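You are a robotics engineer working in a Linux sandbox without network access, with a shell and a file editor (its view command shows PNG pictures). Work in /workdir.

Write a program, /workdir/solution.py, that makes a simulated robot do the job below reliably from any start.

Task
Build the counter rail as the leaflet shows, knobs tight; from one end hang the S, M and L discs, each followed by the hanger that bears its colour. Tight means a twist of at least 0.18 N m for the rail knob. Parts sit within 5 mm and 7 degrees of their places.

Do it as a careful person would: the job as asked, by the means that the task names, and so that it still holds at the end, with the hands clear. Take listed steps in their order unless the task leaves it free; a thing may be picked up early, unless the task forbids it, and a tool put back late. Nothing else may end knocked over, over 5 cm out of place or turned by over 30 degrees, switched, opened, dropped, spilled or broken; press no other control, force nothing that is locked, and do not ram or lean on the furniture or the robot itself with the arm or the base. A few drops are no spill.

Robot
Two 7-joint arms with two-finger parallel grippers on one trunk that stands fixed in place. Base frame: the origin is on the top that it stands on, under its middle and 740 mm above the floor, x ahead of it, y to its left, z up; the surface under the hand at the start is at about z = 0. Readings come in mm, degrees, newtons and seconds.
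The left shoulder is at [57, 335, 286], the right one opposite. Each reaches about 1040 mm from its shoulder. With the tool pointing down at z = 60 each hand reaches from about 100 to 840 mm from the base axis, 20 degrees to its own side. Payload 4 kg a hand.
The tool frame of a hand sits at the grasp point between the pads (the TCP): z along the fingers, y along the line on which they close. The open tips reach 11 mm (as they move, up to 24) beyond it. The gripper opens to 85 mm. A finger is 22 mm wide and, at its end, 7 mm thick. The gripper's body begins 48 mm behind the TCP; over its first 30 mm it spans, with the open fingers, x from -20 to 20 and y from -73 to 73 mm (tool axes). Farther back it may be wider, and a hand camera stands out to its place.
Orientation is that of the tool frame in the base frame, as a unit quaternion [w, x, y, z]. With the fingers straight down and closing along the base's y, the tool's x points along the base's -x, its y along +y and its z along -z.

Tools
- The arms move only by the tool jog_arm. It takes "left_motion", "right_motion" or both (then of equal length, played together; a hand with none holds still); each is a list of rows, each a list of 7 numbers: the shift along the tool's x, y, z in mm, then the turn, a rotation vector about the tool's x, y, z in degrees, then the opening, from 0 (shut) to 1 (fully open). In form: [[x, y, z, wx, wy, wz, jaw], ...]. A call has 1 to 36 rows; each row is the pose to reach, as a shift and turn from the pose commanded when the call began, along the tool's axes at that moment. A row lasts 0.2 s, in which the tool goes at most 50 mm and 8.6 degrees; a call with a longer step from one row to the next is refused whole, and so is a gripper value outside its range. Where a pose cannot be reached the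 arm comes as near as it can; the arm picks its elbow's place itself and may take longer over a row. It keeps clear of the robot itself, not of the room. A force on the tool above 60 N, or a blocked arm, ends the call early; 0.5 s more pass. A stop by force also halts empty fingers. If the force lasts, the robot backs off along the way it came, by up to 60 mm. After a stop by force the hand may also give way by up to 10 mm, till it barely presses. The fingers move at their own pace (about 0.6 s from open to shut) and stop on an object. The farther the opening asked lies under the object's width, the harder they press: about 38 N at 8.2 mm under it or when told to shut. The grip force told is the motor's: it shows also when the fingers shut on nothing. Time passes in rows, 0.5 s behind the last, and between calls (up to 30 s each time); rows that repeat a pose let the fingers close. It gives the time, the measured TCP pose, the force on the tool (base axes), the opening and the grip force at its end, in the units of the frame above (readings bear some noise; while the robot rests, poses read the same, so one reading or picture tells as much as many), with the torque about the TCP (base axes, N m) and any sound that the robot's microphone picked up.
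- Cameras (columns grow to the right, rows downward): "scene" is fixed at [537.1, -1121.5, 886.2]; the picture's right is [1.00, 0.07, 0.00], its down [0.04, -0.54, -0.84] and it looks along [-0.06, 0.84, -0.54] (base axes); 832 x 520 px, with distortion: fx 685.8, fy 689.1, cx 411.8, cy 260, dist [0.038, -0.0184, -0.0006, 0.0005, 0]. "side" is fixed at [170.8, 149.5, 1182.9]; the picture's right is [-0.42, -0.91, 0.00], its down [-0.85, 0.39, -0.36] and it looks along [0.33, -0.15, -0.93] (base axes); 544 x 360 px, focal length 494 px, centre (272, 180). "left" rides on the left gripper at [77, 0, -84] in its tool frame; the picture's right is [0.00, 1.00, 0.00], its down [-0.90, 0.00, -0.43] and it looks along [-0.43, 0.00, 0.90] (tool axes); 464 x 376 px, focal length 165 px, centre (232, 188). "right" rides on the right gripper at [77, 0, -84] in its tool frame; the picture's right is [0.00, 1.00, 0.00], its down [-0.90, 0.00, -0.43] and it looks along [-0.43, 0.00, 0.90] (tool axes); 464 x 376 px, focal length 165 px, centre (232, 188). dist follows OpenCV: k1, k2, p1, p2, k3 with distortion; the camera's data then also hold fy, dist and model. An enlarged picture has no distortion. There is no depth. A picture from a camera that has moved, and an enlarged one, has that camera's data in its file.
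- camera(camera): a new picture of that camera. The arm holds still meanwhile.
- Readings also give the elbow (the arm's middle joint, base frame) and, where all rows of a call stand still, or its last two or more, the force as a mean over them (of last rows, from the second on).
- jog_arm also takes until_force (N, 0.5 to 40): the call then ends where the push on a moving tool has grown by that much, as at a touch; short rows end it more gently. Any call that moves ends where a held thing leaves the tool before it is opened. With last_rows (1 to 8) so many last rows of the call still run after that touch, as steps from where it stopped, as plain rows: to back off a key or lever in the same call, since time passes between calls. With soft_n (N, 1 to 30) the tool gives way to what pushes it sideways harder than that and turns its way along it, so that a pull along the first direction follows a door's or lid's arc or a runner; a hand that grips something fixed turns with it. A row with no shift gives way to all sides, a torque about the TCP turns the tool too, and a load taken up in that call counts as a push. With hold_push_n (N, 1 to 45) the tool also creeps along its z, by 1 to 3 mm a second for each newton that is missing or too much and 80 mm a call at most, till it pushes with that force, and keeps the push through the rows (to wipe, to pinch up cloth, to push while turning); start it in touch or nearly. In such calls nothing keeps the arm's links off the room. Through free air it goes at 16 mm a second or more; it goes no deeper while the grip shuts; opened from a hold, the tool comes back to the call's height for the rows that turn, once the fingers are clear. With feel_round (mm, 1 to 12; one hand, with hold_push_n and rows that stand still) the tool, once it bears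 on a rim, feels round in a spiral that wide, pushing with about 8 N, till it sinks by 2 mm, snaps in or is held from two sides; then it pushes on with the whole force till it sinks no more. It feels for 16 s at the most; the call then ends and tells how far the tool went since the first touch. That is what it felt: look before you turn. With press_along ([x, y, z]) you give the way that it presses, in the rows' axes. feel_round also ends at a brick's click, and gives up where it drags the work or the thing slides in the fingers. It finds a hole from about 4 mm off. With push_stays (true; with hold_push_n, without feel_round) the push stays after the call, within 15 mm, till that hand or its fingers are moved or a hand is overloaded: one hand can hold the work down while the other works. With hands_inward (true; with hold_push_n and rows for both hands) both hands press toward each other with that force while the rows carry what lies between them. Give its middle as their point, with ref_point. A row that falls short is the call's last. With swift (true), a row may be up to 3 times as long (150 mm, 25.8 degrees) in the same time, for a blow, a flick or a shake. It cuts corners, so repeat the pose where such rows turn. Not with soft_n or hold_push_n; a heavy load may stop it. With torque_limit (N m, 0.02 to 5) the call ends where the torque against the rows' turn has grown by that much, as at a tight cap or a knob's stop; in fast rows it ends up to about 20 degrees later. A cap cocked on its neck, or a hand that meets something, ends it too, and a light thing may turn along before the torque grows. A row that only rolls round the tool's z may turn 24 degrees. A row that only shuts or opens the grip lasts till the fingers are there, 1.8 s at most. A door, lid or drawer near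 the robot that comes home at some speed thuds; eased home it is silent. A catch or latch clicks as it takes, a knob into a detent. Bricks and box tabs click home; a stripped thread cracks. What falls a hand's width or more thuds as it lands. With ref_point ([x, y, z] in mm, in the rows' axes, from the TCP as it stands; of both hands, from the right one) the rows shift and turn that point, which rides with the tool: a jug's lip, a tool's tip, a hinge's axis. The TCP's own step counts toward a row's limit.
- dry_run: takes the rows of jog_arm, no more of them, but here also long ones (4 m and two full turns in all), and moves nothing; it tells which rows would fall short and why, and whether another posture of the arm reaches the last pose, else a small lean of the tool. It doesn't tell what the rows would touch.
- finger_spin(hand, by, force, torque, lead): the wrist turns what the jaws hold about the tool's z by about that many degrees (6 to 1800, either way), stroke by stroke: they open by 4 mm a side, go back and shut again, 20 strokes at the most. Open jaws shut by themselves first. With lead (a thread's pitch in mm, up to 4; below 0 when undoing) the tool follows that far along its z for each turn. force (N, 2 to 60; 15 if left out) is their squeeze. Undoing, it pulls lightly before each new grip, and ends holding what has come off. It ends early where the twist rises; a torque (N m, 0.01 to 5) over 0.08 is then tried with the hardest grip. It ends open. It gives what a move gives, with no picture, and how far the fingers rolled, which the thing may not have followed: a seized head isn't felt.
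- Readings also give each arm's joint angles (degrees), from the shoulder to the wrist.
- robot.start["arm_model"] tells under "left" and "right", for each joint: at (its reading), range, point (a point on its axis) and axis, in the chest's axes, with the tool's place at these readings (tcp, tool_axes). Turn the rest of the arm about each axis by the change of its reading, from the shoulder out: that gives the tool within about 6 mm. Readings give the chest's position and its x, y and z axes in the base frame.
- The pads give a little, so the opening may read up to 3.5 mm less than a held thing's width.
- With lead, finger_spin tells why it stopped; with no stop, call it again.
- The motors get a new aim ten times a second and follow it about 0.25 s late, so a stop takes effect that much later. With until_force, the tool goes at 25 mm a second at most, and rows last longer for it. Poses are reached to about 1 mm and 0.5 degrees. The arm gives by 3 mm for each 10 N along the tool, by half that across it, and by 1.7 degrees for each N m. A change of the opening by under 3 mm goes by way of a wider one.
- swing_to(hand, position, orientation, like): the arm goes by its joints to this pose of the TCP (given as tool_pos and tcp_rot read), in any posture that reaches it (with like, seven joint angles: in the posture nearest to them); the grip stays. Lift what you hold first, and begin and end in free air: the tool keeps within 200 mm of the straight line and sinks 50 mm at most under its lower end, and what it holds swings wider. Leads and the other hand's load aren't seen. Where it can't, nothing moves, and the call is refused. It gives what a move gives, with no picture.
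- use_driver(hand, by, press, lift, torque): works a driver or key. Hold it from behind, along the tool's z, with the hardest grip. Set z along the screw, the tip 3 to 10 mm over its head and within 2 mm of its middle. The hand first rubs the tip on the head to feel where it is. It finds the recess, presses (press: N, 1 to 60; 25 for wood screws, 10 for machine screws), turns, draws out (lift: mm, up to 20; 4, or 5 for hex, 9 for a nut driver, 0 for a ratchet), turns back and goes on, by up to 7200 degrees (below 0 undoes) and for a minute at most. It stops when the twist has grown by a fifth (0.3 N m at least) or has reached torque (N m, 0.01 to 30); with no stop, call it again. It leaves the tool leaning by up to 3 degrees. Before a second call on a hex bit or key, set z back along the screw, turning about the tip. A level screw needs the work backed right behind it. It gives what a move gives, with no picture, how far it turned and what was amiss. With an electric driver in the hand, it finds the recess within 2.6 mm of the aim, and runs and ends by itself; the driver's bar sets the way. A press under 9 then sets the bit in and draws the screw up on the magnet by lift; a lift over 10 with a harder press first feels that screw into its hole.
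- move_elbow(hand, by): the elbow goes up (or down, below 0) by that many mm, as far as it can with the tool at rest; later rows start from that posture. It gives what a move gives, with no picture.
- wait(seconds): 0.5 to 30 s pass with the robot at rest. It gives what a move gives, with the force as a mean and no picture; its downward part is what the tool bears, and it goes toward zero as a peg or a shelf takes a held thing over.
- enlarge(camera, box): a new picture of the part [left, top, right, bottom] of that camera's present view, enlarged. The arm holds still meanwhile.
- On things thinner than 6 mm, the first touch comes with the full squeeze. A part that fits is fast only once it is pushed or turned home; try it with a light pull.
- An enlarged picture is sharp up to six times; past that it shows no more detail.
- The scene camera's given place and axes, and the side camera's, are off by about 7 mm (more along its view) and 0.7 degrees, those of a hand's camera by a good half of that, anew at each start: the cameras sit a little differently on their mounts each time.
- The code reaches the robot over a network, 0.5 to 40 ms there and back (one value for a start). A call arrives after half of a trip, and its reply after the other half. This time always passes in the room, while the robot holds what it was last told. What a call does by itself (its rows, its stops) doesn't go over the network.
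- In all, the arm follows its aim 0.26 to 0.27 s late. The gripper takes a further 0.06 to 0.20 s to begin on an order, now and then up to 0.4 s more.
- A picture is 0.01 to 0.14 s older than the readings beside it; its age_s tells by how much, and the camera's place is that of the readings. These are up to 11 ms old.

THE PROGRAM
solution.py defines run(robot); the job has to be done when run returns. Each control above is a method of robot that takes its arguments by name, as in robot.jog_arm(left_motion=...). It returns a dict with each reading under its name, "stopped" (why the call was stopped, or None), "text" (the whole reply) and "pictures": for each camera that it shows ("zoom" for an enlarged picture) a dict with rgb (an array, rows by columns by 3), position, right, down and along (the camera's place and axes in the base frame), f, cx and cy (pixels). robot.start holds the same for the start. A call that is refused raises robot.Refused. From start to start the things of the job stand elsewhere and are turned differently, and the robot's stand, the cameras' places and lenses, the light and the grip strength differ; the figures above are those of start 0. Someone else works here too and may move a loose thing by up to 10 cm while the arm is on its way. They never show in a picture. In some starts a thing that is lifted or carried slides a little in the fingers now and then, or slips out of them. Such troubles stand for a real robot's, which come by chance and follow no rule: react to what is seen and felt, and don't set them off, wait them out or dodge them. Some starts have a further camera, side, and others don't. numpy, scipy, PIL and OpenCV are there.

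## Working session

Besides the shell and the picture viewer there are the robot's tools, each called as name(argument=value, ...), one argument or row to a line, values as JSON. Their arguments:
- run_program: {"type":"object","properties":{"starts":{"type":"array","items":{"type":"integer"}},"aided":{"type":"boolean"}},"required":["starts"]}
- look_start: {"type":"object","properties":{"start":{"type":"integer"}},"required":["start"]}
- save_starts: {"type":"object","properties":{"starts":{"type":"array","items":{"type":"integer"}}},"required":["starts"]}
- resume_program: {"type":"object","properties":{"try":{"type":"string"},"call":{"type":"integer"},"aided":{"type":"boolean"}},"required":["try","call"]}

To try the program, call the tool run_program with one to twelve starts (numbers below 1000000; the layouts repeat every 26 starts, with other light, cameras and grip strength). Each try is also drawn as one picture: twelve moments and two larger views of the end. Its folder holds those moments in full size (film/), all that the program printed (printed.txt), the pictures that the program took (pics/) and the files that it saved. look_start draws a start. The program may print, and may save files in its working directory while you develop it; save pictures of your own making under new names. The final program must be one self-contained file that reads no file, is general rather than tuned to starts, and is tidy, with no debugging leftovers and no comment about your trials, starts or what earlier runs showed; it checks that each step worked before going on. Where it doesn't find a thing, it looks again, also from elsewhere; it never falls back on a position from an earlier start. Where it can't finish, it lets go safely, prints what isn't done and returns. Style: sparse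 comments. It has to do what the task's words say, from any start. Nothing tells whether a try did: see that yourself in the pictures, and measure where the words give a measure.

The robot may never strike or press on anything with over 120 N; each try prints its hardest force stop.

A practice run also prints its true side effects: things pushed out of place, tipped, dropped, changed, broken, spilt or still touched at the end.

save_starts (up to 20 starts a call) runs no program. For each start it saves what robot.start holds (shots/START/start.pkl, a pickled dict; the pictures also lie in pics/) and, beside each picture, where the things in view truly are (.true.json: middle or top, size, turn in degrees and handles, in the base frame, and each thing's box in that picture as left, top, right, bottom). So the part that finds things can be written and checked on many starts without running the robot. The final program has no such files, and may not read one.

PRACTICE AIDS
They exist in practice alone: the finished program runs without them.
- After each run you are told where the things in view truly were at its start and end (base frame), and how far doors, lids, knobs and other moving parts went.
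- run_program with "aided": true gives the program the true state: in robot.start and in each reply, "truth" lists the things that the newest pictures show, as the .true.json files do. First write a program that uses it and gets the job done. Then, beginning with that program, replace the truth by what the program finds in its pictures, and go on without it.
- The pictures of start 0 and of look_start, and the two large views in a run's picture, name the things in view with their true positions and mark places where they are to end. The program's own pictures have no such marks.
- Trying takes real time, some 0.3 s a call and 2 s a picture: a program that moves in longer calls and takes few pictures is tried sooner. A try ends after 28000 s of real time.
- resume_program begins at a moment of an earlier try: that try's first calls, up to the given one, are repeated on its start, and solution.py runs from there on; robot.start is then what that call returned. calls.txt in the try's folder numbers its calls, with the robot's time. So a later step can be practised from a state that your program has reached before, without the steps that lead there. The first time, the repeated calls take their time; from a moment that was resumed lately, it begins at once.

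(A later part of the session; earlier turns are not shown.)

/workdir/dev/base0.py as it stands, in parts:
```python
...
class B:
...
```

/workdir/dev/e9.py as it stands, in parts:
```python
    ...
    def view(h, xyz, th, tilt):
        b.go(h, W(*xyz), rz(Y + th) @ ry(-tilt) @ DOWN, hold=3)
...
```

run_program(
  starts=[1,2,3,4,5,6],
  aided=true,
)

```text
start 1: the program ran to its end; ended at 734 s after 258 calls; force stops 0; side effects: none; picture: runs/018_start1/film.png
truly, at the start (base frame, mm): rail upright middle [629.0, 290.0, 117.0], turned 45.0 degrees; rail upright middle [693.0, 353.0, 117.0], turned 45.0 degrees; notched bar middle [580.0, -57.0, 29.0], turned 45.0 degrees; yellow size disc middle [774.0, 293.0, 48.0], turned 45.0 degrees; small child hanger middle [266.0, -215.0, 86.0], turned 45.0 degrees; green size disc middle [697.0, 216.0, 48.0], turned 45.0 degrees; medium child hanger middle [227.0, -254.0, 86.0], turned 45.0 degrees; red size disc middle [735.0, 254.0, 48.0], turned 45.0 degrees; large child hanger middle [304.0, -176.0, 86.0], turned 45.0 degrees; rail knob middle [774.0, 145.0, 25.0], turned 45.0 degrees; rail knob middle [838.0, 208.0, 25.0], turned 45.0 degrees; rail foot middle [488.0, 35.0, 26.0], turned 45.0 degrees; rail board middle [502.0, 21.0, 32.0], turned 45.0 degrees
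truly, at the end (base frame, mm): rail upright middle [353.0, -99.0, 121.0], turned 43.0 degrees; rail upright middle [623.0, 170.0, 121.0], turned 43.0 degrees; notched bar middle [488.0, 36.0, 205.0], turned 45.0 degrees; yellow size disc middle [399.0, -54.0, 202.0], turned 45.0 degrees; small child hanger middle [437.0, -20.0, 139.0], turned 45.0 degrees; green size disc middle [470.0, 18.0, 202.0], turned 45.0 degrees; medium child hanger middle [509.0, 52.0, 139.0], turned 55.0 degrees; red size disc middle [540.0, 87.0, 202.0], turned 45.0 degrees; large child hanger middle [346.0, 138.0, 53.0], turned -73.0 degrees; rail knob middle [623.0, 170.0, 229.0], turned -131.0 degrees; rail knob middle [353.0, -99.0, 229.0], turned -118.0 degrees; rail leaflet middle [289.0, 234.0, 133.0], turned 43.0 degrees

start 2: the program ran to its end; ended at 700 s after 238 calls; force stops 0; side effects: none; picture: runs/018_start2/film.png
truly, at the start (base frame, mm): rail upright middle [629.0, 290.0, 117.0], turned 45.0 degrees; rail upright middle [693.0, 354.0, 117.0], turned 45.0 degrees; notched bar middle [580.0, -57.0, 29.0], turned 45.0 degrees; yellow size disc middle [774.0, 293.0, 48.0], turned 45.0 degrees; small child hanger middle [266.0, -215.0, 86.0], turned 45.0 degrees; green size disc middle [697.0, 216.0, 48.0], turned 45.0 degrees; medium child hanger middle [227.0, -254.0, 86.0], turned 45.0 degrees; red size disc middle [735.0, 255.0, 48.0], turned 45.0 degrees; large child hanger middle [304.0, -176.0, 86.0], turned 45.0 degrees; rail knob middle [774.0, 145.0, 25.0], turned 45.0 degrees; rail knob middle [838.0, 209.0, 25.0], turned 45.0 degrees; rail foot middle [488.0, 35.0, 26.0], turned 45.0 degrees; rail board middle [502.0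, 21.0, 32.0], turned 45.0 degrees
truly, at the end (base frame, mm): rail upright middle [354.0, -99.0, 121.0], turned 44.0 degrees; rail upright middle [622.0, 169.0, 121.0], turned 43.0 degrees; notched bar middle [489.0, 35.0, 205.0], turned 45.0 degrees; yellow size disc middle [400.0, -54.0, 202.0], turned 45.0 degrees; small child hanger middle [435.0, -17.0, 139.0], turned 45.0 degrees; green size disc middle [471.0, 17.0, 202.0], turned 45.0 degrees; medium child hanger middle [506.0, 53.0, 139.0], turned 45.0 degrees; red size disc middle [541.0, 88.0, 202.0], turned 45.0 degrees; large child hanger middle [517.0, 288.0, 43.0], turned 144.0 degrees; rail knob middle [354.0, -99.0, 229.0], turned 140.0 degrees; rail knob middle [623.0, 169.0, 229.0], turned -177.0 degrees; rail leaflet middle [263.0, 213.0, 133.0], turned 43.0 degrees

start 3: the program crashed; ended at 586 s after 172 calls; force stops 0; side effects: none; picture: runs/018_start3/film.png
truly, at the start (base frame, mm): rail upright middle [594.0, 254.0, 117.0], turned 45.0 degrees; rail upright middle [658.0, 318.0, 117.0], turned 45.0 degrees; notched bar middle [544.0, -92.0, 29.0], turned 45.0 degrees; yellow size disc middle [739.0, 258.0, 48.0], turned 45.0 degrees; small child hanger middle [230.0, -251.0, 86.0], turned 45.0 degrees; green size disc middle [661.0, 180.0, 48.0], turned 45.0 degrees; medium child hanger middle [191.0, -290.0, 86.0], turned 45.0 degrees; red size disc middle [700.0, 219.0, 48.0], turned 45.0 degrees; large child hanger middle [269.0, -212.0, 86.0], turned 45.0 degrees; rail knob middle [739.0, 109.0, 25.0], turned 45.0 degrees; rail knob middle [803.0, 173.0, 25.0], turned 45.0 degrees; rail foot middle [453.0, 0.0, 26.0], turned 45.0 degrees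; rail board middle [467.0, -14.0, 32.0], turned 45.0 degrees
truly, at the end (base frame, mm): rail upright middle [318.0, -134.0, 121.0], turned 44.0 degrees; rail upright middle [587.0, 134.0, 121.0], turned 43.0 degrees; notched bar middle [453.0, 0.0, 205.0], turned 45.0 degrees; yellow size disc middle [137.0, 406.0, 5.0], turned 116.0 degrees; small child hanger middle [231.0, -250.0, 86.0], turned 45.0 degrees; green size disc middle [661.0, 180.0, 48.0], turned 45.0 degrees; medium child hanger middle [192.0, -289.0, 86.0], turned 45.0 degrees; red size disc middle [700.0, 219.0, 48.0], turned 45.0 degrees; large child hanger middle [270.0, -211.0, 86.0], turned 45.0 degrees; rail knob middle [319.0, -134.0, 229.0], turned 137.0 degrees; rail knob middle [587.0, 134.0, 229.0], turned -175.0 degrees; rail leaflet middle [126.0, 202.0, 133.0], turned 63.0 degrees
3.] t 563.5
   truth yellow size disc [ 64.8 504.    5. ] 118.0 90 [3.0, 7.0]
!!! MOVED yellow [385. -20.  48.] [ 65. 503.   5.] 117.0 90 t 573.6
!!! SHORT [ 65. 503.  83.] left hand out of reach, approached as far as the arm can: row 13 (row 13: joint 4 at its end (1 is at the shoulder); short by 18.0 mm and 0.0 degrees) | the left upper arm leant on something, up to 34
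  at [140.9 389.8 100.1] F [6.1 0.3 1.4] t 577.4 stopped in row 13 (left hand): the arm was blocked (upper arm on somet
!!! SHORT [ 65. 503.  38.] left hand out of reach, approached as far as the arm can: row 2 (row 2: joint 4 at its end (1 is at the shoulder); short by 12.0 mm and 0.0 degrees) | the left upper arm leant on something, up to 42 N
  at [142.6 390.9 101.5] F [4.3 0.4 2.4] t 578.4 stopped in row 2 (left hand): the arm was blocked (upper arm on someth
yellow width 0.1 34.7 t 580.3
!!! SHIFT yellow t 581.6 [ 1.3 -0.7  2.5] yaw -26.0 tilt 90 at [ 63. 513.   6.] w 0.1 left hand out of reach, approached as far as the arm can: row 3 (row 3: joint 4 at its end (1 is at the shoulder); short by 5.0 mm and 0.0 degrees) | the left upper arm leant on something, up to 28 N | hardest press of base, trunk or arm so far: 41 N | stops so far: 3 | stopped in row 4 (left hand): the arm was blocked (upper arm on something outside); the commanded pose is now the measured one
!!! SHORT [ 65. 503.  88.] left hand out of reach, approached as far as the arm can: row 3 (row 3: joint 4 at its end (1 is at the shoulder); short by 5.0 mm and 0.0 degrees) | the left upper arm leant on something, up to 28 N 
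  at [138.5 401.  104.8] F [ 1.1 -1.4  3.1] t 581.6 stopped in row 4 (left hand): the arm was blocked (upper arm on someth
!!! LOST ('left', 'yellow') at [139. 401. 105.] t 581.6
   truth yellow size disc [ 64.1 510.4   5. ] 116.0 90 [3.0, 7.0]
Traceback (most recent call last):
  File "solution.py", line 130, in run
    try: job(robot, b, W, Y)
         ~~~^^^^^^^^^^^^^^^^
  File "solution.py", line 267, in job
    for a in ((385, -125, 'yellow'), (275, -25, 'green'), (330, 75, 'red')): tries(h, disc, *a)
                                                                             ~~~~~^^^^^^^^^^^^^
  File "solution.py", line 159, in tries
    raise Exception('gave up')
Exception: gave up

start 4: the program crashed; ended at 585 s after 276 calls; force stops 0; side effects: none; picture: runs/018_start4/film.png
truly, at the start (base frame, mm): rail upright middle [594.0, 254.0, 117.0], turned 45.0 degrees; rail upright middle [658.0, 318.0, 117.0], turned 45.0 degrees; notched bar middle [544.0, -92.0, 29.0], turned 45.0 degrees; yellow size disc middle [739.0, 258.0, 48.0], turned 45.0 degrees; small child hanger middle [230.0, -251.0, 86.0], turned 45.0 degrees; green size disc middle [661.0, 180.0, 48.0], turned 45.0 degrees; medium child hanger middle [191.0, -290.0, 86.0], turned 45.0 degrees; red size disc middle [700.0, 219.0, 48.0], turned 45.0 degrees; large child hanger middle [269.0, -212.0, 86.0], turned 45.0 degrees; rail knob middle [739.0, 109.0, 25.0], turned 45.0 degrees; rail knob middle [803.0, 173.0, 25.0], turned 45.0 degrees; rail foot middle [453.0, 0.0, 26.0], turned 45.0 degrees; rail board middle [467.0, -14.0, 32.0], turned 45.0 degrees
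truly, at the end (base frame, mm): rail upright middle [318.0, -135.0, 121.0], turned 43.0 degrees; rail upright middle [587.0, 135.0, 121.0], turned 45.0 degrees; notched bar middle [452.0, 0.0, 205.0], turned 45.0 degrees; yellow size disc middle [363.0, -89.0, 202.0], turned 45.0 degrees; small child hanger middle [399.0, -53.0, 139.0], turned 45.0 degrees; green size disc middle [435.0, -18.0, 202.0], turned 45.0 degrees; medium child hanger middle [192.0, -289.0, 86.0], turned 45.0 degrees; red size disc middle [505.0, 53.0, 202.0], turned 45.0 degrees; large child hanger middle [269.0, -211.0, 86.0], turned 45.0 degrees; rail knob middle [318.0, -135.0, 229.0], turned 139.0 degrees; rail knob middle [438.0, 207.0, 14.0], turned 61.0 degrees; rail foot middle [452.0, 0.0, 26.0], turned 45.0 degrees; rail leaflet middle [218.0, 188.0, 133.0], turned 36.0 degrees; rail board middle [467.0, -14.0, 32.0], turned 45.0 degrees
1 is at the shoulder); short by 14.0 mm and 0.0 degrees)
medium width 0.0 33.9 t 542.4
!!! SHIFT medium t 544.0 [24.7 -1.9 38.3] yaw 45.0 tilt 1 at [-388.  -20.   86.] w 0.0 
!!! LOST ('right', 'medium') at [-388.    7.  226.] t 544.0
   truth medium child hanger [-388.5  -19.9   86. ] 45.0 1 [10.0, 163.0]
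!!! MOVED medium [-390.  -20.   86.] [-388.  -20.   86.] 45.0 1 t 552.0
!!! SHORT [-388.    6.  156.] right hand out of reach, approached as far as the arm can: row 1 (row 1: joint 4 at its end (1 is at the shoulder); short by 14.0 mm and 0.0 degrees)
medium width 0.0 33.8 t 555.6
!!! SHIFT medium t 557.3 [27.2  1.  35.4] yaw 45.0 tilt 1 at [-388.  -20.   86.] w 0.0 
!!! LOST ('right', 'medium') at [-388.    5.  225.] t 557.3
   truth medium child hanger [-388.5  -19.9   86. ] 45.0 1 [10.0, 163.0]
!!! MOVED medium [-390.  -20.   86.] [-388.  -20.   86.] 45.0 1 t 564.0
!!! SHORT [-388.    6.  156.] right hand out of reach, approached as far as the arm can: row 1 (row 1: joint 4 at its end (1 is at the shoulder); short by 13.0 mm and 0.0 degrees)
medium width 0.0 33.7 t 567.9
!!! SHIFT medium t 569.5 [25.  -0.7 37.1] yaw 45.0 tilt 1 at [-388.  -20.   86.] w 0.0 
!!! LOST ('right', 'medium') at [-388.    7.  226.] t 569.5
   truth medium child hanger [-388.5  -19.9   86. ] 45.0 1 [10.0, 163.0]
!!! MOVED medium [-390.  -20.   86.] [-388.  -20.   86.] 45.0 1 t 576.7
!!! SHORT [-388.    6.  156.] right hand out of reach, approached as far as the arm can: row 1 (row 1: joint 4 at its end (1 is at the shoulder); short by 14.0 mm and 0.0 degrees)
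medium width 0.2 33.6 t 580.4
!!! SHIFT medium t 582.0 [25.3  0.6 37.4] yaw 45.0 tilt 1 at [-388.  -20.   86.] w 0.2 
!!! LOST ('right', 'medium') at [-388.    6.  226.] t 582.0
   truth medium child hanger [-388.5  -19.9   86. ] 45.0 1 [10.0, 163.0]
Traceback (most recent call last):
  File "solution.py", line 130, in run
    try: job(robot, b, W, Y)
         ~~~^^^^^^^^^^^^^^^^
  File "solution.py", line 290, in job
    for a in ((-335, -75, 'small'), (-390, 25, 'medium'), (-280, 125, 'large')): tries(h, hanger, *a)
                                                                                 ~~~~~^^^^^^^^^^^^^^^
  File "solution.py", line 159, in tries
    raise Exception('gave up')
Exception: gave up

start 5: the program ran to its end; ended at 719 s after 252 calls; force stops 0; side effects: none; picture: runs/018_start5/film.png
truly, at the start (base frame, mm): rail upright middle [629.0, 290.0, 117.0], turned 45.0 degrees; rail upright middle [693.0, 353.0, 117.0], turned 45.0 degrees; notched bar middle [580.0, -57.0, 29.0], turned 45.0 degrees; yellow size disc middle [774.0, 293.0, 48.0], turned 45.0 degrees; small child hanger middle [266.0, -215.0, 86.0], turned 45.0 degrees; green size disc middle [697.0, 216.0, 48.0], turned 45.0 degrees; medium child hanger middle [227.0, -254.0, 86.0], turned 45.0 degrees; red size disc middle [735.0, 254.0, 48.0], turned 45.0 degrees; large child hanger middle [304.0, -176.0, 86.0], turned 45.0 degrees; rail knob middle [774.0, 145.0, 25.0], turned 45.0 degrees; rail knob middle [838.0, 208.0, 25.0], turned 45.0 degrees; rail foot middle [488.0, 35.0, 26.0], turned 45.0 degrees; rail board middle [502.0, 21.0, 32.0], turned 45.0 degrees
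truly, at the end (base frame, mm): rail upright middle [354.0, -99.0, 121.0], turned 44.0 degrees; rail upright middle [622.0, 170.0, 121.0], turned 43.0 degrees; notched bar middle [488.0, 35.0, 205.0], turned 45.0 degrees; yellow size disc middle [401.0, -53.0, 202.0], turned 45.0 degrees; small child hanger middle [437.0, -19.0, 139.0], turned 45.0 degrees; green size disc middle [470.0, 17.0, 202.0], turned 45.0 degrees; medium child hanger middle [506.0, 54.0, 139.0], turned 54.0 degrees; red size disc middle [541.0, 89.0, 202.0], turned 45.0 degrees; large child hanger middle [336.0, 136.0, 55.0], turned -68.0 degrees; rail knob middle [354.0, -99.0, 229.0], turned 140.0 degrees; rail knob middle [622.0, 170.0, 229.0], turned 179.0 degrees; rail leaflet middle [275.0, 224.0, 133.0], turned 44.0 degrees

start 6: the program ran to its end; ended at 695 s after 238 calls; force stops 0; side effects: none; picture: runs/018_start6/film.png
truly, at the start (base frame, mm): rail upright middle [629.0, 290.0, 117.0], turned 45.0 degrees; rail upright middle [693.0, 354.0, 117.0], turned 45.0 degrees; notched bar middle [580.0, -57.0, 29.0], turned 45.0 degrees; yellow size disc middle [774.0, 293.0, 48.0], turned 45.0 degrees; small child hanger middle [266.0, -215.0, 86.0], turned 45.0 degrees; green size disc middle [697.0, 216.0, 48.0], turned 45.0 degrees; medium child hanger middle [227.0, -254.0, 86.0], turned 45.0 degrees; red size disc middle [735.0, 255.0, 48.0], turned 45.0 degrees; large child hanger middle [304.0, -176.0, 86.0], turned 45.0 degrees; rail knob middle [774.0, 145.0, 25.0], turned 45.0 degrees; rail knob middle [838.0, 209.0, 25.0], turned 45.0 degrees; rail foot middle [488.0, 35.0, 26.0], turned 45.0 degrees; rail board middle [502.0,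 21.0, 32.0], turned 45.0 degrees
truly, at the end (base frame, mm): rail upright middle [354.0, -99.0, 121.0], turned 44.0 degrees; rail upright middle [622.0, 170.0, 121.0], turned 43.0 degrees; notched bar middle [489.0, 36.0, 205.0], turned 45.0 degrees; yellow size disc middle [400.0, -54.0, 202.0], turned 45.0 degrees; small child hanger middle [437.0, -20.0, 139.0], turned 45.0 degrees; green size disc middle [471.0, 18.0, 202.0], turned 45.0 degrees; medium child hanger middle [508.0, 51.0, 139.0], turned 45.0 degrees; red size disc middle [540.0, 88.0, 202.0], turned 45.0 degrees; large child hanger middle [419.0, 293.0, 58.0], turned 5.0 degrees; rail knob middle [354.0, -99.0, 229.0], turned 140.0 degrees; rail knob middle [622.0, 170.0, 229.0], turned -176.0 degrees
```

```bash
cd /workdir; for s in 1 2 3 4 5 6; do echo "== $s"; grep -E '^!!!|truth (yellow|rail knob|notched|large|medium|small)|width' runs/018_start$s/printed.txt | grep -v 'truth rail knob.*\(229\.\|-124.6\)' | cut -c1-150 | awk '/width/{printf "%s %s;", $1, $(NF-3); next} {print "\n" $0}' | grep -v '^$' | head -24; done
```

```text
== 1
upright 15.8;upright 16.0;notched 7.7;
!!! MOVED knob [ 280. -125.   25.] [ 220. -130.   25.] 75.0 0 t 82.2
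knob 0.0;
!!! SHIFT knob t 87.7 [-7.9 -0.1 60.7] yaw 87.0 tilt 0 at [ 188. -130.   25.] w 0.0 
!!! LOST ('left', 'knob') at [ 218. -125.  100.] t 87.7
   truth rail knob [ 188.2 -130.3   25. ] 87.0 0 [11.0, 39.0]
   truth rail knob [ 369.9 -125.3   25. ] 45.0 0 [11.0, 39.0]
!!! MOVED knob [ 280. -125.   25.] [ 370. -125.   25.] 45.0 0 t 95.6
knob 27.6;knob 27.7;
!!! NOT CAUGHT
   truth rail knob [ 193.1 -138.1   25. ] 90.0 0 [11.0, 39.0]
!!! MOVED knob [ 370. -125.   25.] [ 193. -138.   25.] 90.0 0 t 329.9
knob 27.8;knob 27.8;
!!! NOT CAUGHT
yellow 3.8;green 4.0;red 3.6;
!!! SHIFT red t 618.1 [0.5 1.  2.3] yaw 45.0 tilt 1 at [ 74.  -0. 203.] w 3.6 stopped in row 20 (left hand): the force on the tool changed by as much 
!!! MOVED small [-335.  -20.   86.] [-334.  -20.   86.] 45.0 1 t 632.7
small 5.6;
!!! MOVED medium [-390.  -20.   86.] [-389.  -20.   86.] 45.0 1 t 666.6
medium 6.1;
!!! SHORT [ 25.  77. 470.] right hand out of reach, approached as far as the arm can: row 10 (row 10: joint 6 at its end (1 is at the shoulder); short
!!! MOVED large [-280.  -20.   86.] [-279.  -20.   86.] 45.0 1 t 702.8
large 6.2;
!!! SHORT [125.  77. 470.] right hand out of reach, approached as far as the arm can: row 8 (row 8: joint 6 at its end (1 is at the shoulder); short b
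== 2
upright 15.8;upright 16.1;notched 8.0;knob 27.5;knob 27.6;
!!! NOT CAUGHT
knob 27.6;knob 27.7;
!!! NOT CAUGHT
yellow 4.2;green 3.8;red 4.3;
!!! MOVED small [-335.  -20.   86.] [-334.  -20.   86.] 45.0 1 t 600.2
small 6.2;
!!! MOVED medium [-390.  -20.   86.] [-389.  -20.   86.] 45.0 1 t 633.2
medium 5.7;
!!! SHORT [ 25.  77. 470.] right hand out of reach, approached as far as the arm can: row 10 (row 10: joint 6 at its end (1 is at the shoulder); short
!!! MOVED large [-280.  -20.   86.] [-279.  -20.   86.] 45.0 1 t 669.7
large 6.3;
!!! SHORT [125.  77. 470.] right hand out of reach, approached as far as the arm can: row 8 (row 8: joint 6 at its end (1 is at the shoulder); short b
!!! SHORT [125.  77. 403.] right hand out of reach, approached as far as the arm can: row 1 (row 1: joint 6 at its end (1 is at the shoulder); short b
!!! SHORT [125.  53. 353.] right hand out of reach, approached as far as the arm can: row 3 (row 3: joint 6 at its end (1 is at the shoulder); short b
!!! SHIFT large t 683.9 [-12.7  -3.6  -1.1] yaw 40.0 tilt 19 at [ 55.  47. 312.] w 6.3 right hand out of reach, approached as far as the arm can: row 
!!! SHORT [125.  29. 305.] right hand out of reach, approached as far as the arm can: row 4 (row 4: joint 6 at its end (1 is at the shoulder); short b
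!!! SHIFT large t 685.6 [-7.5 -1.2 -2.1] yaw 38.0 tilt 12 at [ 60.  37. 302.] w 6.7 stopped in row 6 (right hand): the force on the tool changed by as
!!! SHORT [ 65.  60. 410.] right hand out of reach, approached as far as the arm can: row 1 (row 1: joint 6 at its end (1 is at the shoulder); short b
!!! SHORT [125.  30. 350.] right hand out of reach, approached as far as the arm can: row 1 (row 1: joint 6 at its end (1 is at the shoulder); short b
== 3
upright 16.1;upright 16.1;notched 8.0;knob 27.5;knob 27.4;
!!! NOT CAUGHT
   truth rail knob [ 370.2 -125.3   25. ] 45.0 0 [11.0, 39.0]
knob 27.4;knob 27.4;
!!! NOT CAUGHT
yellow 4.2;
!!! SHIFT yellow t 530.6 [-124.7   15.7  122.6] yaw 52.0 tilt 175 at [278. 196.  44.] w 0.1 heard: thud
!!! LOST ('left', 'yellow') at [293.  71. 199.] t 530.6
   truth yellow size disc [177.9 364.    5. ] 124.0 93 [-1.0, 10.0]
!!! MOVED yellow [385. -20.  48.] [178. 364.   5.] 124.0 93 t 537.3
yellow 0.1;
!!! SHIFT yellow t 545.4 [ 1.1  0.1 49.6] yaw 115.0 tilt 90 at [ 66. 488.   5.] w 0.1 
!!! LOST ('left', 'yellow') at [177. 364.  90.] t 545.4
   truth yellow size disc [ 66.2 488.5   5. ] 119.0 90 [3.0, 7.0]
!!! MOVED yellow [385. -20.  48.] [ 66. 488.   5.] 117.0 90 t 555.1
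!!! SHORT [ 66. 488.  83.] left hand out of reach, approached as far as the arm can: row 13 (row 13: joint 4 at its end (1 is at the shoulder); short 
!!! SHORT [ 66. 488.  38.] left hand out of reach, approached as far as the arm can: row 1 (row 1: joint 4 at its end (1 is at the shoulder); short by
yellow 0.3;
!!! SHORT [ 66. 488.  88.] left hand out of reach, approached as far as the arm can: row 1 (row 1: joint 4 at its end (1 is at the shoulder); short by
!!! LOST ('left', 'yellow') at [134. 395. 103.] t 563.5
   truth yellow size disc [ 64.8 504.    5. ] 118.0 90 [3.0, 7.0]
!!! MOVED yellow [385. -20.  48.] [ 65. 503.   5.] 117.0 90 t 573.6
!!! SHORT [ 65. 503.  83.] left hand out of reach, approached as far as the arm can: row 13 (row 13: joint 4 at its end (1 is at the shoulder); short 
!!! SHORT [ 65. 503.  38.] left hand out of reach, approached as far as the arm can: row 2 (row 2: joint 4 at its end (1 is at the shoulder); short by
== 4
upright 16.1;upright 16.0;
!!! SHIFT upright t 43.1 [-1.7  0.3 33.3] yaw 45.0 tilt 0 at [370.  80. 124.] w 5.9 
notched 7.8;knob 27.8;knob 27.3;
!!! SHIFT knob t 102.5 [-0.5  0.6 -3. ] yaw 48.0 tilt 0 at [ 169. -110.  167.] w 26.8 
!!! SHIFT knob t 111.9 [ 0.7 -0.9 -1.5] yaw 168.0 tilt 0 at [-190.    1.  235.] w 26.8 stopped in row 10 (left hand): the force on the tool changed by
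!!! NOT CAUGHT
   truth rail knob [ 370.2 -125.3   25. ] 45.0 0 [11.0, 39.0]
knob 27.7;
!!! SHIFT knob t 310.9 [-33.8  22.9  53. ] yaw -155.0 tilt 112 at [ 140. -110.   26.] w 11.6 
!!! SHIFT knob t 311.9 [  2.1  13.3 -31.1] yaw -150.0 tilt 90 at [ 125. -112.   25.] w 0.0 stopped in row 3 (left hand): the held thing left the tool;
!!! LOST ('left', 'knob') at [ 168. -112.   67.] t 311.9
   truth rail knob [ 124.9 -111.9   25. ] -150.0 90 [6.0, 44.0]
!!! MOVED knob [ 370. -125.   25.] [ 125. -112.   25.] -150.0 90 t 320.1
!!! MOVED knob [ 125. -112.   25.] [ 125. -112.   25.] -150.0 90 t 322.4
knob 29.2;
!!! MOVED knob [ 170. -115.   25.] [ 175. -114.   25.] -148.0 84 t 335.6
knob 28.7;
!!! NOT CAUGHT
   truth rail knob [136.2 156.8  14. ] 61.0 180 [0.0, 28.0]
yellow 4.1;green 4.2;
!!! SHIFT green t 434.8 [-0.6  0.1 50.3] yaw 45.0 tilt 0 at [275. -19.  48.] w 0.0 
!!! LOST ('left', 'green') at [275. -20. 131.] t 434.8
green 4.3;red 3.9;
!!! MOVED small [-335.  -20.   86.] [-333.  -20.   86.] 45.0 1 t 499.6
== 5
upright 15.9;upright 15.9;notched 7.9;knob 27.6;knob 27.6;
!!! NOT CAUGHT
   truth rail knob [ 369.9 -125.3   25. ] 45.0 0 [11.0, 39.0]
knob 27.7;knob 27.6;
!!! NOT CAUGHT
yellow 3.8;green 4.0;red 3.8;
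!!! MOVED small [-335.  -20.   86.] [-334.  -20.   86.] 45.0 1 t 607.4
small 5.9;
!!! MOVED medium [-390.  -20.   86.] [-389.  -20.   86.] 45.0 1 t 642.0
medium 6.0;
!!! SHORT [ 25.  77. 470.] right hand out of reach, approached as far as the arm can: row 10 (row 10: joint 6 at its end (1 is at the shoulder); short
!!! MOVED large [-280.  -20.   86.] [-279.  -20.   86.] 45.0 1 t 675.2
large 0.0;
!!! SHIFT large t 681.3 [26.8  1.5 66.3] yaw 45.0 tilt 1 at [-279.  -20.   86.] w 0.0 
!!! LOST ('right', 'large') at [-281.    7.  222.] t 681.3
   truth large child hanger [-278.5  -20.    86. ] 45.0 1 [10.0, 163.0]
!!! MOVED large [-280.  -20.   86.] [-279.  -20.   86.] 45.0 1 t 688.5
large 5.8;
!!! SHORT [125.  77. 470.] right hand out of reach, approached as far as the arm can: row 8 (row 8: joint 6 at its end (1 is at the shoulder); short b
!!! SHORT [125.  77. 403.] right hand out of reach, approached as far as the arm can: row 1 (row 1: joint 6 at its end (1 is at the shoulder); short b
!!! SHORT [125.  53. 353.] right hand out of reach, approached as far as the arm can: row 2 (row 2: joint 6 at its end (1 is at the shoulder); short b
!!! SHIFT large t 703.0 [-13.   -2.9  -1. ] yaw 41.0 tilt 19 at [ 55.  50. 313.] w 5.8 right hand out of reach, approached as far as the arm can: row 
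!!! SHORT [125.  29. 305.] right hand out of reach, approached as far as the arm can: row 5 (row 5: joint 6 at its end (1 is at the shoulder); short b
!!! SHIFT large t 704.9 [-11.2   0.   -3.2] yaw 41.0 tilt 8 at [ 64.  35. 299.] w 6.4 stopped in row 7 (right hand): the force on the tool changed by 
== 6
upright 15.8;upright 15.8;notched 7.9;knob 27.7;knob 27.5;
!!! NOT CAUGHT
knob 27.7;knob 27.6;
!!! NOT CAUGHT
yellow 4.0;green 3.8;red 3.9;
!!! MOVED small [-335.  -20.   86.] [-334.  -20.   86.] 45.0 1 t 596.0
small 6.2;
!!! MOVED medium [-390.  -20.   86.] [-389.  -20.   86.] 45.0 1 t 629.1
medium 5.9;
!!! SHORT [ 25.  77. 470.] right hand out of reach, approached as far as the arm can: row 10 (row 10: joint 6 at its end (1 is at the shoulder); short
!!! MOVED large [-280.  -20.   86.] [-279.  -20.   86.] 45.0 1 t 664.5
large 5.9;
!!! SHORT [125.  77. 470.] right hand out of reach, approached as far as the arm can: row 8 (row 8: joint 6 at its end (1 is at the shoulder); short b
!!! SHORT [125.  77. 403.] right hand out of reach, approached as far as the arm can: row 1 (row 1: joint 6 at its end (1 is at the shoulder); short b
!!! SHORT [125.  53. 353.] right hand out of reach, approached as far as the arm can: row 3 (row 3: joint 6 at its end (1 is at the shoulder); short b
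!!! SHIFT large t 678.5 [-12.2  -4.3  -0.7] yaw 40.0 tilt 20 at [ 54.  46. 312.] w 5.9 right hand out of reach, approached as far as the arm can: row 
!!! SHORT [125.  29. 305.] right hand out of reach, approached as far as the arm can: row 4 (row 4: joint 6 at its end (1 is at the shoulder); short b
!!! SHIFT large t 680.5 [-6.  -1.1 -2.4] yaw 38.0 tilt 13 at [ 59.  39. 303.] w 6.5 stopped in row 5 (right hand): the force on the tool changed by as
!!! SHIFT large t 684.9 [-1.8  0.3  0.5] yaw 38.0 tilt 11 at [ 60.  36. 299.] w 6.5 stopped in row 2 (right hand): the force on the tool changed by as
!!! SHORT [ 64.  60. 412.] right hand out of reach, approached as far as the arm can: row 1 (row 1: joint 6 at its end (1 is at the shoulder); short b
!!! SHORT [125.  30. 350.] right hand out of reach, approached as far as the arm can: row 1 (row 1: joint 6 at its end (1 is at the shoulder); short b
```

```bash
cd /workdir && for s in 1 2 4 5; do grep -B3 -A1 'NOT CAUGHT' runs/018_start$s/printed.txt | cut -c1-170; done | head -48; grep -n -B4 -A3 'large width 0.0' runs/018_start5/printed.txt | cut -c1-200; sed -n '36,52p' runs/018_start1/calls.txt | cut -c1-200
```

```text
turned at [-192.    -5.8  252.5] F [-0.3  1.4  5.6] T [ 0.04 -0.03  0.02] w 27.7 27.0 t 129.4 
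turned at [-190.9   -1.5  247.3] F [ 0.9 -0.2  3.9] T [-0.04  0.    0.03] w 27.7 27.0 t 133.4 
  at [-190.6   -1.8  253. ] F [ 1.  -0.  -1.9] t 135.5 
!!! NOT CAUGHT
spin at [-187.6   -0.5  250.4] F [-0.7  0.1  0.4] T [-0.01  0.03 -0.01] w 41.4 0.0 t 195.6 fingers rolled: 770.0 | strokes: 5
--
turned at [190.4  -0.  248. ] F [0.1 0.2 3.4] T [-0.03 -0.04 -0.01] w 27.8 26.9 t 365.5 
turned at [190.8  -1.  247.4] F [1.1 0.4 3.7] T [ 0.08 -0.01  0.01] w 27.3 26.6 t 369.5 
  at [190.6  -1.5 251.4] F [-2.1  0.7 -3.2] t 371.6 
!!! NOT CAUGHT
spin at [190.1   0.3 249.4] F [-0.9 -0.1  0.4] T [-0.01  0.01 -0.02] w 41.7 0.0 t 444.4 fingers rolled: 930.0 | strokes: 6
turned at [-189.     1.   249.3] F [-0.5  0.2  4.4] T [0.05 0.06 0.02] w 27.6 23.2 t 111.9 
turned at [-189.7   -1.2  248.7] F [-0.5  0.2  2.4] T [0.   0.   0.03] w 27.6 22.8 t 115.8 
  at [-190.    -1.3  255. ] F [ 0.9  0.2 -1.5] t 118.0 
!!! NOT CAUGHT
spin at [-188.2   -1.9  253. ] F [-0.8 -0.5  0.3] T [-0.01 -0.02  0.04] w 41.7 0.0 t 178.4 fingers rolled: 770.0 | strokes: 5
--
turned at [190.4  -0.5 248. ] F [-0.2  0.8  4.2] T [-0.04  0.01  0.05] w 27.7 23.0 t 333.5 
turned at [190.5  -0.5 247.5] F [0.5 0.6 4.3] T [0.04 0.01 0.04] w 27.7 22.9 t 337.4 
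  at [190.   -0.6 252.3] F [-0.1 -0.7 -3.6] t 339.6 
!!! NOT CAUGHT
spin at [190.4   0.4 249.8] F [ 0.4 -0.5 -0.2] T [0.03 0.03 0.  ] w 41.3 0.0 t 399.2 fingers rolled: 750.0 | strokes: 5
turned at [-189.8    0.4  243.9] F [-0.9  0.2  3. ] T [ 0.08 -0.01  0.04] w 26.8 41.7 t 116.9 
turned at [-189.2    1.1  243.4] F [-0.6  1.1  3.6] T [0.05 0.08 0.04] w 26.8 42.0 t 120.9 
  at [-189.1    0.8  248.6] F [-0.2 -0.2 -3.3] t 123.0 
!!! NOT CAUGHT
spin at [-190.3    0.9  246.1] F [ 0.6 -0.1  0.1] T [ 0.    0.01 -0.01] w 40.0 0.0 t 184.5 fingers rolled: 770.0 | strokes: 5
--
turned at [188.7  -2.1 252.8] F [-0.4  0.2  2.5] T [ 0.    0.01 -0.01] w 28.4 41.9 t 356.3 
turned at [187.7   0.2 252.7] F [-1.4 -0.6  3.7] T [ 0.01  0.02 -0.01] w 28.4 41.7 t 360.4 
  at [188.5   0.3 258. ] F [-0.5  0.4  0.5] t 362.6 
!!! NOT CAUGHT
spin at [188.9   1.6 253.9] F [-0.6  0.3  0.2] T [ 0.    0.04 -0.01] w 0.0 32.5 t 395.5 heard: thud | fingers rolled: 220.0 | strokes: 2 | stopped: the grip shut on nothi
turned at [-189.7    0.7  248.6] F [-0.5 -0.5  5.3] T [0.06 0.03 0.  ] w 27.6 24.0 t 116.0 
turned at [-189.2   -0.8  248.1] F [0.4 0.2 3.9] T [0.04 0.02 0.03] w 27.6 23.9 t 119.9 
  at [-188.5   -1.5  253.2] F [ 0.6  0.1 -1.4] t 122.3 
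!!! NOT CAUGHT
spin at [-188.4    0.1  250.8] F [-0.1 -0.1 -0.1] T [0.02 0.01 0.02] w 41.6 0.0 t 182.8 fingers rolled: 770.0 | strokes: 5
--
turned at [189.9   0.5 248.4] F [-0.2  0.2  4.3] T [0.06 0.01 0.05] w 27.6 23.5 t 337.5 
turned at [190.4   0.6 248. ] F [-0.9  0.5  5.7] T [0.08 0.03 0.01] w 27.6 23.4 t 341.5 
  at [189.4   1.4 252.2] F [-1.8 -0.1 -3.4] t 343.6 
!!! NOT CAUGHT
spin at [189.9   1.1 249.8] F [-0.6 -0.4 -0.2] T [-0.01 -0.01  0.  ] w 41.7 0.1 t 403.3 fingers rolled: 750.0 | strokes: 5
57-  at [ 25.2  15.7 238.2] F [ 0.4 -0.1  0.8] t 664.2 stopped in row 7 (right hand): the force on the tool changed by as muc
58-  at [ 25.3  17.2 237.6] F [-0.2 -0.5  1. ] t 665.4 stopped in row 3 (right hand): the force on the tool changed by as muc
59-  at [ 25.2  17.4 237.5] F [-1.   1.7  1.2] t 666.6 stopped in row 4 (right hand): the force on the tool changed by as muc
60-!!! MOVED large [-280.  -20.   86.] [-279.  -20.   86.] 45.0 1 t 675.2
61:large width 0.0 19.4 t 679.4
62-!!! SHIFT large t 681.3 [26.8  1.5 66.3] yaw 45.0 tilt 1 at [-279.  -20.   86.] w 0.0 
63-!!! LOST ('right', 'large') at [-281.    7.  222.] t 681.3
64-   truth large child hanger [-278.5  -20.    86. ] 45.0 1 [10.0, 163.0]
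36 66.2 s jog_arm
37 68.3 s jog_arm
38 73.1 s jog_arm
39 74.6 s jog_arm
40 76.2 s jog_arm
41 78.3 s jog_arm
42 79.9 s jog_arm
43 81.1 s jog_arm
44 81.1 s camera
45 82.2 s jog_arm
46 82.2 s camera
47 82.3 s enlarge
48 82.3 s camera
49 84.5 s jog_arm
50 86.7 s jog_arm
51 86.7 s camera
52 87.7 s jog_arm
```

```bash
cd /workdir && mkdir -p src && cat > src/a_base.py <<'E'
"""Builds the counter rail, then hangs the size discs and the hangers on it.

The left hand works; the right hand's camera gives a second view. Poses are 4x4 matrices, in mm and degrees.
"""
import itertools

import cv2
import numpy as np
from scipy.optimize import least_squares
from scipy.spatial.transform import Rotation


class Trouble(Exception):
    """A step did not go as planned."""


# Geometry

def shift(x=0.0, y=0.0, z=0.0):
    T = np.eye(4)
    T[:3, 3] = x, y, z
    return T


def turn(x=0.0, y=0.0, z=0.0):
    T = np.eye(4)
    T[:3, :3] = Rotation.from_rotvec([x, y, z], degrees=True).as_matrix()
    return T


def placed(T, point):
    T = T.copy()
    T[:3, 3] = point
    return T


def nudged(T, step):
    """T shifted and turned about its own origin, along the base's axes."""
    return placed(turn(*step[3:]) @ T, T[:3, 3] + step[:3])


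def between(A, B):
    """The step that nudges A to B."""
    return np.r_[B[:3, 3] - A[:3, 3], Rotation.from_matrix(B[:3, :3] @ A[:3, :3].T).as_rotvec(degrees=True)]


def apply(T, points):
    return np.asarray(points, float) @ T[:3, :3].T + T[:3, 3]


def unit(v):
    return v / np.maximum(np.linalg.norm(v, axis=-1, keepdims=True), 1e-9)


def angle(a, b):
    return np.degrees(np.arccos(np.clip(unit(a) @ unit(b), -1, 1)))


def wrap(degrees):
    return (degrees + 180) % 360 - 180


def heading(T):
    return np.degrees(np.arctan2(T[1, 0] - T[0, 1], T[0, 0] + T[1, 1]))


def down(yaw):
    return turn(z=yaw) @ turn(y=180)


inv, norm = np.linalg.inv, np.linalg.norm
UP = np.array([0, 0, 1.0])
E
cat > src/c_hand.py <<'E'


# Hands

CAMERA = shift(77, 0, -84) @ turn(y=-25.5) @ turn(z=90)
WRIST, REACH = 309.5, 708


class Hand:
    def __init__(self, robot, name, readings):
        self.robot, self.name, self.readings = robot, name, readings
        self.side = 1 if name == 'left' else -1
        self.shoulder = np.array(readings['chest position']) + [60, 330 * self.side, 0]
        self.aim, self.jaw = self.pose(), 85.0
        self.mount = np.eye(4)
        self.holds = None

    def read(self, what):
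        return np.array(self.readings[f'{self.name}_{what}'], float)

    def pose(self):
        T = shift(*self.read('tool_pos'))
        T[:3, :3] = Rotation.from_quat(np.roll(self.read('tcp_rot'), -1)).as_matrix()
        return T

    def call(self, control, **arguments):
        try:
            reply = getattr(self.robot, control)(**arguments)
        except self.robot.Refused as refusal:
            raise Trouble(f'{control} was refused: {refusal}')
        self.readings.update(reply)
        return reply

    def bearing(self, T):
        x, y, _ = T[:3, 3] - self.shoulder
        return np.degrees(np.arctan2(y, x))

    def stretch(self, T):
        return norm(apply(T, [0, 0, -WRIST]) - self.shoulder)

    def drawn_in(self, T):
        """T, moved level toward the shoulder until it is in reach."""
        arm = apply(T, [0, 0, -WRIST]) - self.shoulder
        excess = norm(arm[:2]) - np.sqrt(max(REACH ** 2 - arm[2] ** 2, 0))
        return shift(*-unit(arm[:2]) * max(excess, 0)) @ T

    def path(self, goal, speed, spin):
        """Poses 0.2 s apart; the hand rolls the way round that the wrist has room for."""
        start = self.aim
        yaw0, yaw1 = heading(start @ turn(y=180)), heading(goal @ turn(y=180))
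        roll = -self.side * self.read('joint angles')[6] - wrap(self.bearing(goal) - self.bearing(start))
        yaw = min(wrap(yaw1 - yaw0) + np.array([0, -360, 360]), key=lambda d: abs(d) + 100 * max(0, abs(roll + d) - 176))
        lean0, lean1 = turn(z=-yaw0) @ start, turn(z=-yaw1) @ goal
        lean = between(lean0, lean1)[3:]
        way = goal[:3, 3] - start[:3, 3]
        rows = int(np.ceil(5 * max(norm(way) / speed, (norm(lean) + abs(yaw)) / spin, 0.1)))
        return [placed(turn(z=yaw0 + yaw * t) @ turn(*lean * t) @ lean0, start[:3, 3] + way * t)
                for t in np.arange(1, rows + 1) / rows]

    def play(self, poses, **options):
        """Runs through the poses; tells whether a touch ended that early."""
        while poses:
            part, poses = poses[:21], poses[21:]
            rows = [[*between(np.eye(4), inv(self.aim) @ T).tolist(), self.jaw / 85] for T in part]
            reply = self.call('jog_arm', **{f'{self.name}_motion': rows}, **options)
            start, self.aim, now = self.aim, part[-1], self.pose()
            short = 'out of reach' in reply['text']
            touched = 'as much as was asked' in (reply['stopped'] or '')
            if touched:
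                line = [nudged(A, between(A, B) * t) for A, B in zip([start] + part, part) for t in np.linspace(0, 1, 9)]
                self.aim = min(line, key=lambda T: norm(between(T, now) * [1, 1, 1, 2, 2, 2]))
            elif short or reply['stopped'] or 'hold_push_n' in options:
                self.aim = now
            if self.holds and abs(self.read('gripper_width') - self.holds) > 0.3 * self.holds + 0.8:
                raise Trouble('the part slipped in the fingers')
            if short or (reply['stopped'] and not touched):
                raise Trouble(reply['stopped'] or 'a pose was out of reach')
            if touched:
                return True
        return False

    def move(self, goal, speed=None, spin=40, rest=0, **options):
        speed = speed or (110 if self.holds else 200)
        return self.play(self.path(goal, speed, spin) + [goal] * rest, **options)

    def travel(self, goal, rest=0):
        """A move through free air, kept within reach on the way."""
        poses = [self.drawn_in(T) for T in self.path(goal, 110 if self.holds else 180, 38)]
        self.play(poses + poses[-1:] * rest)

    def touch(self, goal, force, speed=12, spin=10):
        return self.move(goal, speed, spin, until_force=force)

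    def settle(self):
        """Makes the robot's commanded pose equal the aim again; it drifts at stops."""
        quaternion = np.roll(Rotation.from_matrix(self.aim[:3, :3]).as_quat(), 1)
        self.call('swing_to', hand=self.name, position=self.aim[:3, 3].tolist(), orientation=quaternion.tolist(),
                  like=self.read('joint angles').tolist())

    def open(self, width):
        self.holds, self.jaw = None, width
        self.play([self.aim] * 4)

    def grip(self, width):
        self.jaw = 0.0
        self.play([self.aim] * 5)
        if abs(self.read('gripper_width') - width) > 0.12 * width + 1:
            raise Trouble(f'the fingers closed to {self.read("gripper_width")} mm, not to {width}')
        self.holds = width

    def look(self, point=None, size=None):
        """A picture, enlarged to show `size` mm round the point if that is given."""
        tool = self.pose()
        if point is None:
            picture = self.call('camera', camera=self.name)['pictures'][self.name]
        else:
            x, y, z = apply(inv(tool @ CAMERA @ self.mount), point)
            z = max(z, 20)
            half = np.clip(165 * size / z / 2, 31.4, 187) * np.array([464 / 376, 1])
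            middle = np.clip(np.array([232, 188]) + 165 * np.array([x, y]) / z, half, [464, 376] - half)
            picture = self.call('enlarge', camera=self.name, box=[*(middle - half).tolist(), *(middle + half).tolist()])['pictures']['zoom']
        return View(picture, self, tool)
E
python3 - <<'E'
import pickle,numpy as np
s=pickle.load(open('/workdir/shots/3/start.pkl','rb'))
print([k for k in s if k not in('pictures','text','arm_model')]); print({k:(v if k!='rgb' else v.shape) for k,v in s['pictures']['scene'].items()})
exec(open('/workdir/src/a_base.py').read())
print(np.round(shift(77, 0, -84) @ turn(y=-25.5) @ turn(z=90),3))
E
sed -n 1,30p dev/e7.py | cut -c1-220
```

```text
['stopped', 't', 'left_tool_pos', 'left_tcp_rot', 'left_force', 'left_torque', 'left_gripper_width', 'left_finger_force', 'left_joint angles', 'left_elbow', 'right_tool_pos', 'right_tcp_rot', 'right_force', 'right_torque', 'right_gripper_width', 'right_finger_force', 'right_joint angles', 'right_elbow', 'chest position', 'chest axes']
{'position': array([1161.4,   21.9,  952.5]), 'right': array([0.0784, 0.9969, 0.    ]), 'down': array([ 0.772 , -0.0607, -0.6327]), 'along': array([-0.6308,  0.0496, -0.7744]), 'f': 558.9, 'cx': 411.8, 'cy': 260.0, 'fy': 561.6, 'dist': array([ 0.038 , -0.0184, -0.0006,  0.0005,  0.    ]), 'model': 'radial', 'age_s': 0.055, 'rgb': (520, 832, 3)}
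[[  0.     -0.903  -0.431  77.   ]
 [  1.      0.      0.      0.   ]
 [  0.     -0.431   0.903 -84.   ]
 [  0.      0.      0.      1.   ]]
def lean(p, R, axis=None, most=705):
    S = np.array([60, 330, 286.])
    ax = unit(np.cross([0, 0, 1.], S - p)) if axis is None else axis
    for a in range(0, 45):
        Q = Rot.from_rotvec(ax * a, degrees=True).as_matrix() @ R
        if np.linalg.norm(p - 309.5 * Q[:, 2] - S) < most: break
    print('lean', a)
    return Q
def run(robot):
    b, W, Y = setup(robot)
    h = 'left'
    b.jaw[h] = 0.3
    b.swing(h, W(0, 0, 300), down(Y + 180))
    b.swing('right', W(-250, -300, 350), down(Y + 90))
    R = down(Y + 90)
    b.go(h, W(140, -115, 280), R, jaw=0.6)
    Q = lean(W(370, -125, 100), R)
    b.go(h, W(370, -125, 130), Q, hold=2)
    b.zoom(h, W(370, -125, 25), 40, 'knob')
    c = W(370, -125, 25)
    b.go(h, c - 70 * Q[:, 2], Q, hold=2)
    b.go(h, c - 12 * Q[:, 2], Q, step=15, hold=2)
    b.zoom(h, c, 40, 'knob')
    b.go(h, jaw=0, hold=4)
    b.go(h, c - 12 * Q[:, 2] + [0, 0, 80], Q, hold=2)
    b.zoom(h, c + [0, 0, 80], 50, 'knobheld')
    b.zoom(h, c, 50, 'under')
    c = W(140, -115, 25)
    b.go(h, c - 12 * Q[:, 2] + [0, 0, 80], Q)
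    b.go(h, c - 12 * Q[:, 2] + [0, 0, 5], Q, hold=1)
```

```bash
cd /workdir && python3 - <<'E'
import pickle,numpy as np
exec(open('/workdir/src/a_base.py').read())
np.set_printoptions(suppress=True,precision=2,linewidth=200)
C=shift(77, 0, -84) @ turn(y=-25.5) @ turn(z=90)
for i in range(0,40,4):
    s=pickle.load(open(f'/workdir/shots/{i}/start.pkl','rb'))
    o=[]
    for h in('left','right'):
        p=s['pictures'][h]; T=shift(*s[h+'_tool_pos']); T[:3,:3]=Rotation.from_quat(np.roll(s[h+'_tcp_rot'],-1)).as_matrix()
        K=shift(*p['position']); K[:3,:3]=np.array([p['right'],p['down'],p['along']]).T
        o.append((between(C,inv(T)@K),p['f'],p['cx'],'dist' in p))
    print(i,o, s['left_tcp_rot'], s['chest position'])
L=pickle.load(open('runs/007_start0/log.pkl','rb'))
for e in L[:14]:
    p=e['pic']; T=np.eye(4); T[:3,:3]=e['R']; T[:3,3]=e['p']; K=shift(*p['position']); K[:3,:3]=np.array([p['right'],p['down'],p['along']]).T
    print(e['tag'],e['hand'],between(C,inv(T)@K),np.round(e['p']),round(heading(T@turn(y=180))-45),p['f'])
E
```

```text
0 [(array([ 0.5 ,  0.5 , -0.7 ,  0.08,  0.03, -0.  ]), 165.3, 232.0, False), (array([-0.3 , -0.6 , -0.4 ,  0.06,  0.04, -0.  ]), 165.3, 232.0, False)] [0.0, 0.0, 1.0, 0.0] [-0.2, 0.3, 285.8]
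4 [(array([-0.4 ,  0.7 , -1.6 ,  0.01, -0.08,  0.05]), 165.3, 232.0, False), (array([ 0.63, -0.16, -0.26, -0.03, -0.02,  0.02]), 165.3, 232.0, False)] [0.0, 0.0, 1.0, 0.0] [-0.0, -0.1, 285.7]
8 [(array([ 0.4 , -0.1 , -1.5 , -0.04, -0.01,  0.06]), 165.3, 232.0, False), (array([-1.  , -0.2 , -0.2 , -0.06, -0.03,  0.07]), 165.3, 232.0, False)] [0.0, 0.0, 1.0, 0.0] [-0.1, 0.0, 285.8]
12 [(array([-0.7 , -0.6 , -1.2 , -0.07, -0.04,  0.03]), 165.3, 232.0, False), (array([-0.1 ,  0.8 ,  0.3 , -0.07, -0.08,  0.08]), 165.3, 232.0, False)] [0.0, 0.0, 1.0, 0.0] [0.1, 0.1, 285.7]
16 [(array([ 0.9 ,  0.1 , -1.6 , -0.07, -0.04, -0.06]), 165.3, 232.0, False), (array([-0.6 , -0.4 , -0.1 , -0.07, -0.03, -0.05]), 165.3, 232.0, False)] [0.0, 0.0, 1.0, 0.0] [0.2, -0.0, 285.8]
20 [(array([-0.9 ,  0.3 , -1.6 , -0.1 , -0.02,  0.05]), 165.3, 232.0, False), (array([ 0.8 , -0.16, -0.1 , -0.1 , -0.06, -0.04]), 165.3, 232.0, False)] [0.0, 0.0, 1.0, 0.0] [-0.2, -0.0, 285.9]
24 [(array([ 0.4 ,  0.2 , -1.4 ,  0.04,  0.06, -0.01]), 165.3, 232.0, False), (array([-0.87, -0.55, -0.25,  0.01,  0.06, -0.1 ]), 165.3, 232.0, False)] [0.0, 0.0, 1.0, 0.0] [-0.1, -0.1, 285.7]
28 [(array([-0.2 ,  0.5 , -1.3 ,  0.03,  0.08, -0.04]), 165.3, 232.0, False), (array([ 0.2 , -0.9 ,  0.2 ,  0.04,  0.05, -0.01]), 165.3, 232.0, False)] [0.0, 0.0, 1.0, 0.0] [0.1, 0.0, 285.9]
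32 [(array([ 0.4 , -0.2 , -1.4 , -0.07,  0.02, -0.09]), 165.3, 232.0, False), (array([-0.77, -0.03, -0.65,  0.03,  0.05, -0.06]), 165.3, 232.0, False)] [0.0, 0.0, 1.0, 0.0] [0.0, 0.2, 285.7]
36 [(array([-0.14, -0.7 , -1.51, -0.01, -0.03, -0.01]), 165.3, 232.0, False), (array([-0.9 ,  0.2 , -0.2 ,  0.01, -0.11,  0.  ]), 165.3, 232.0, False)] [0.002, 0.0, 1.0, 0.0] [-0.1, -0.2, 285.6]
sockN right [ 0.3   0.17 -0.36 -0.04 -0.01  0.03] [ 382. -127.  200.] 90 991.4
sockP right [ 0.3   0.17 -0.36 -0.04 -0.01  0.03] [ 382. -127.  200.] 90 991.4
sockN right [-0.44  0.29 -0.3  -0.02 -0.08 -0.02] [383. -72. 149.] -180 991.1
sockP right [-0.44  0.29 -0.3  -0.02 -0.08 -0.02] [383. -72. 149.] -180 679.4
sockN right [-0.81 -0.11 -0.31  0.15  0.05 -0.06] [332. -80. 302.] -90 991.4
sockP right [-0.88 -0.04 -0.31  0.15  0.05 -0.06] [332. -80. 302.] -90 991.4
sockN right [ 0.07  0.27 -0.31 -0.07 -0.06 -0.04] [ 416. -105.  198.] -225 992.4
sockP right [ 0.07  0.27 -0.31 -0.07 -0.06 -0.04] [ 416. -105.  198.] -225 539.1
sockN right [-0.12  0.41 -0.43 -0.12  0.04 -0.04] [ 438. -127.  152.] 135 991.1
sockP right [-0.02  0.41 -0.4  -0.12  0.04 -0.04] [ 438. -127.  152.] 135 991.4
sockN right [ 0.54  0.07 -0.48  0.07  0.07 -0.04] [ 488. -107.  249.] 45 991.1
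sockP right [ 0.54  0.07 -0.48  0.07  0.07 -0.04] [ 488. -107.  249.] 45 992.4
hang right [ 0.03  0.7  -0.45  0.06 -0.11 -0.  ] [394. -84. 112.] -180 165.3
hook right [ 0.03  0.7  -0.45  0.06 -0.11 -0.  ] [394. -84. 112.] -180 810.0
```

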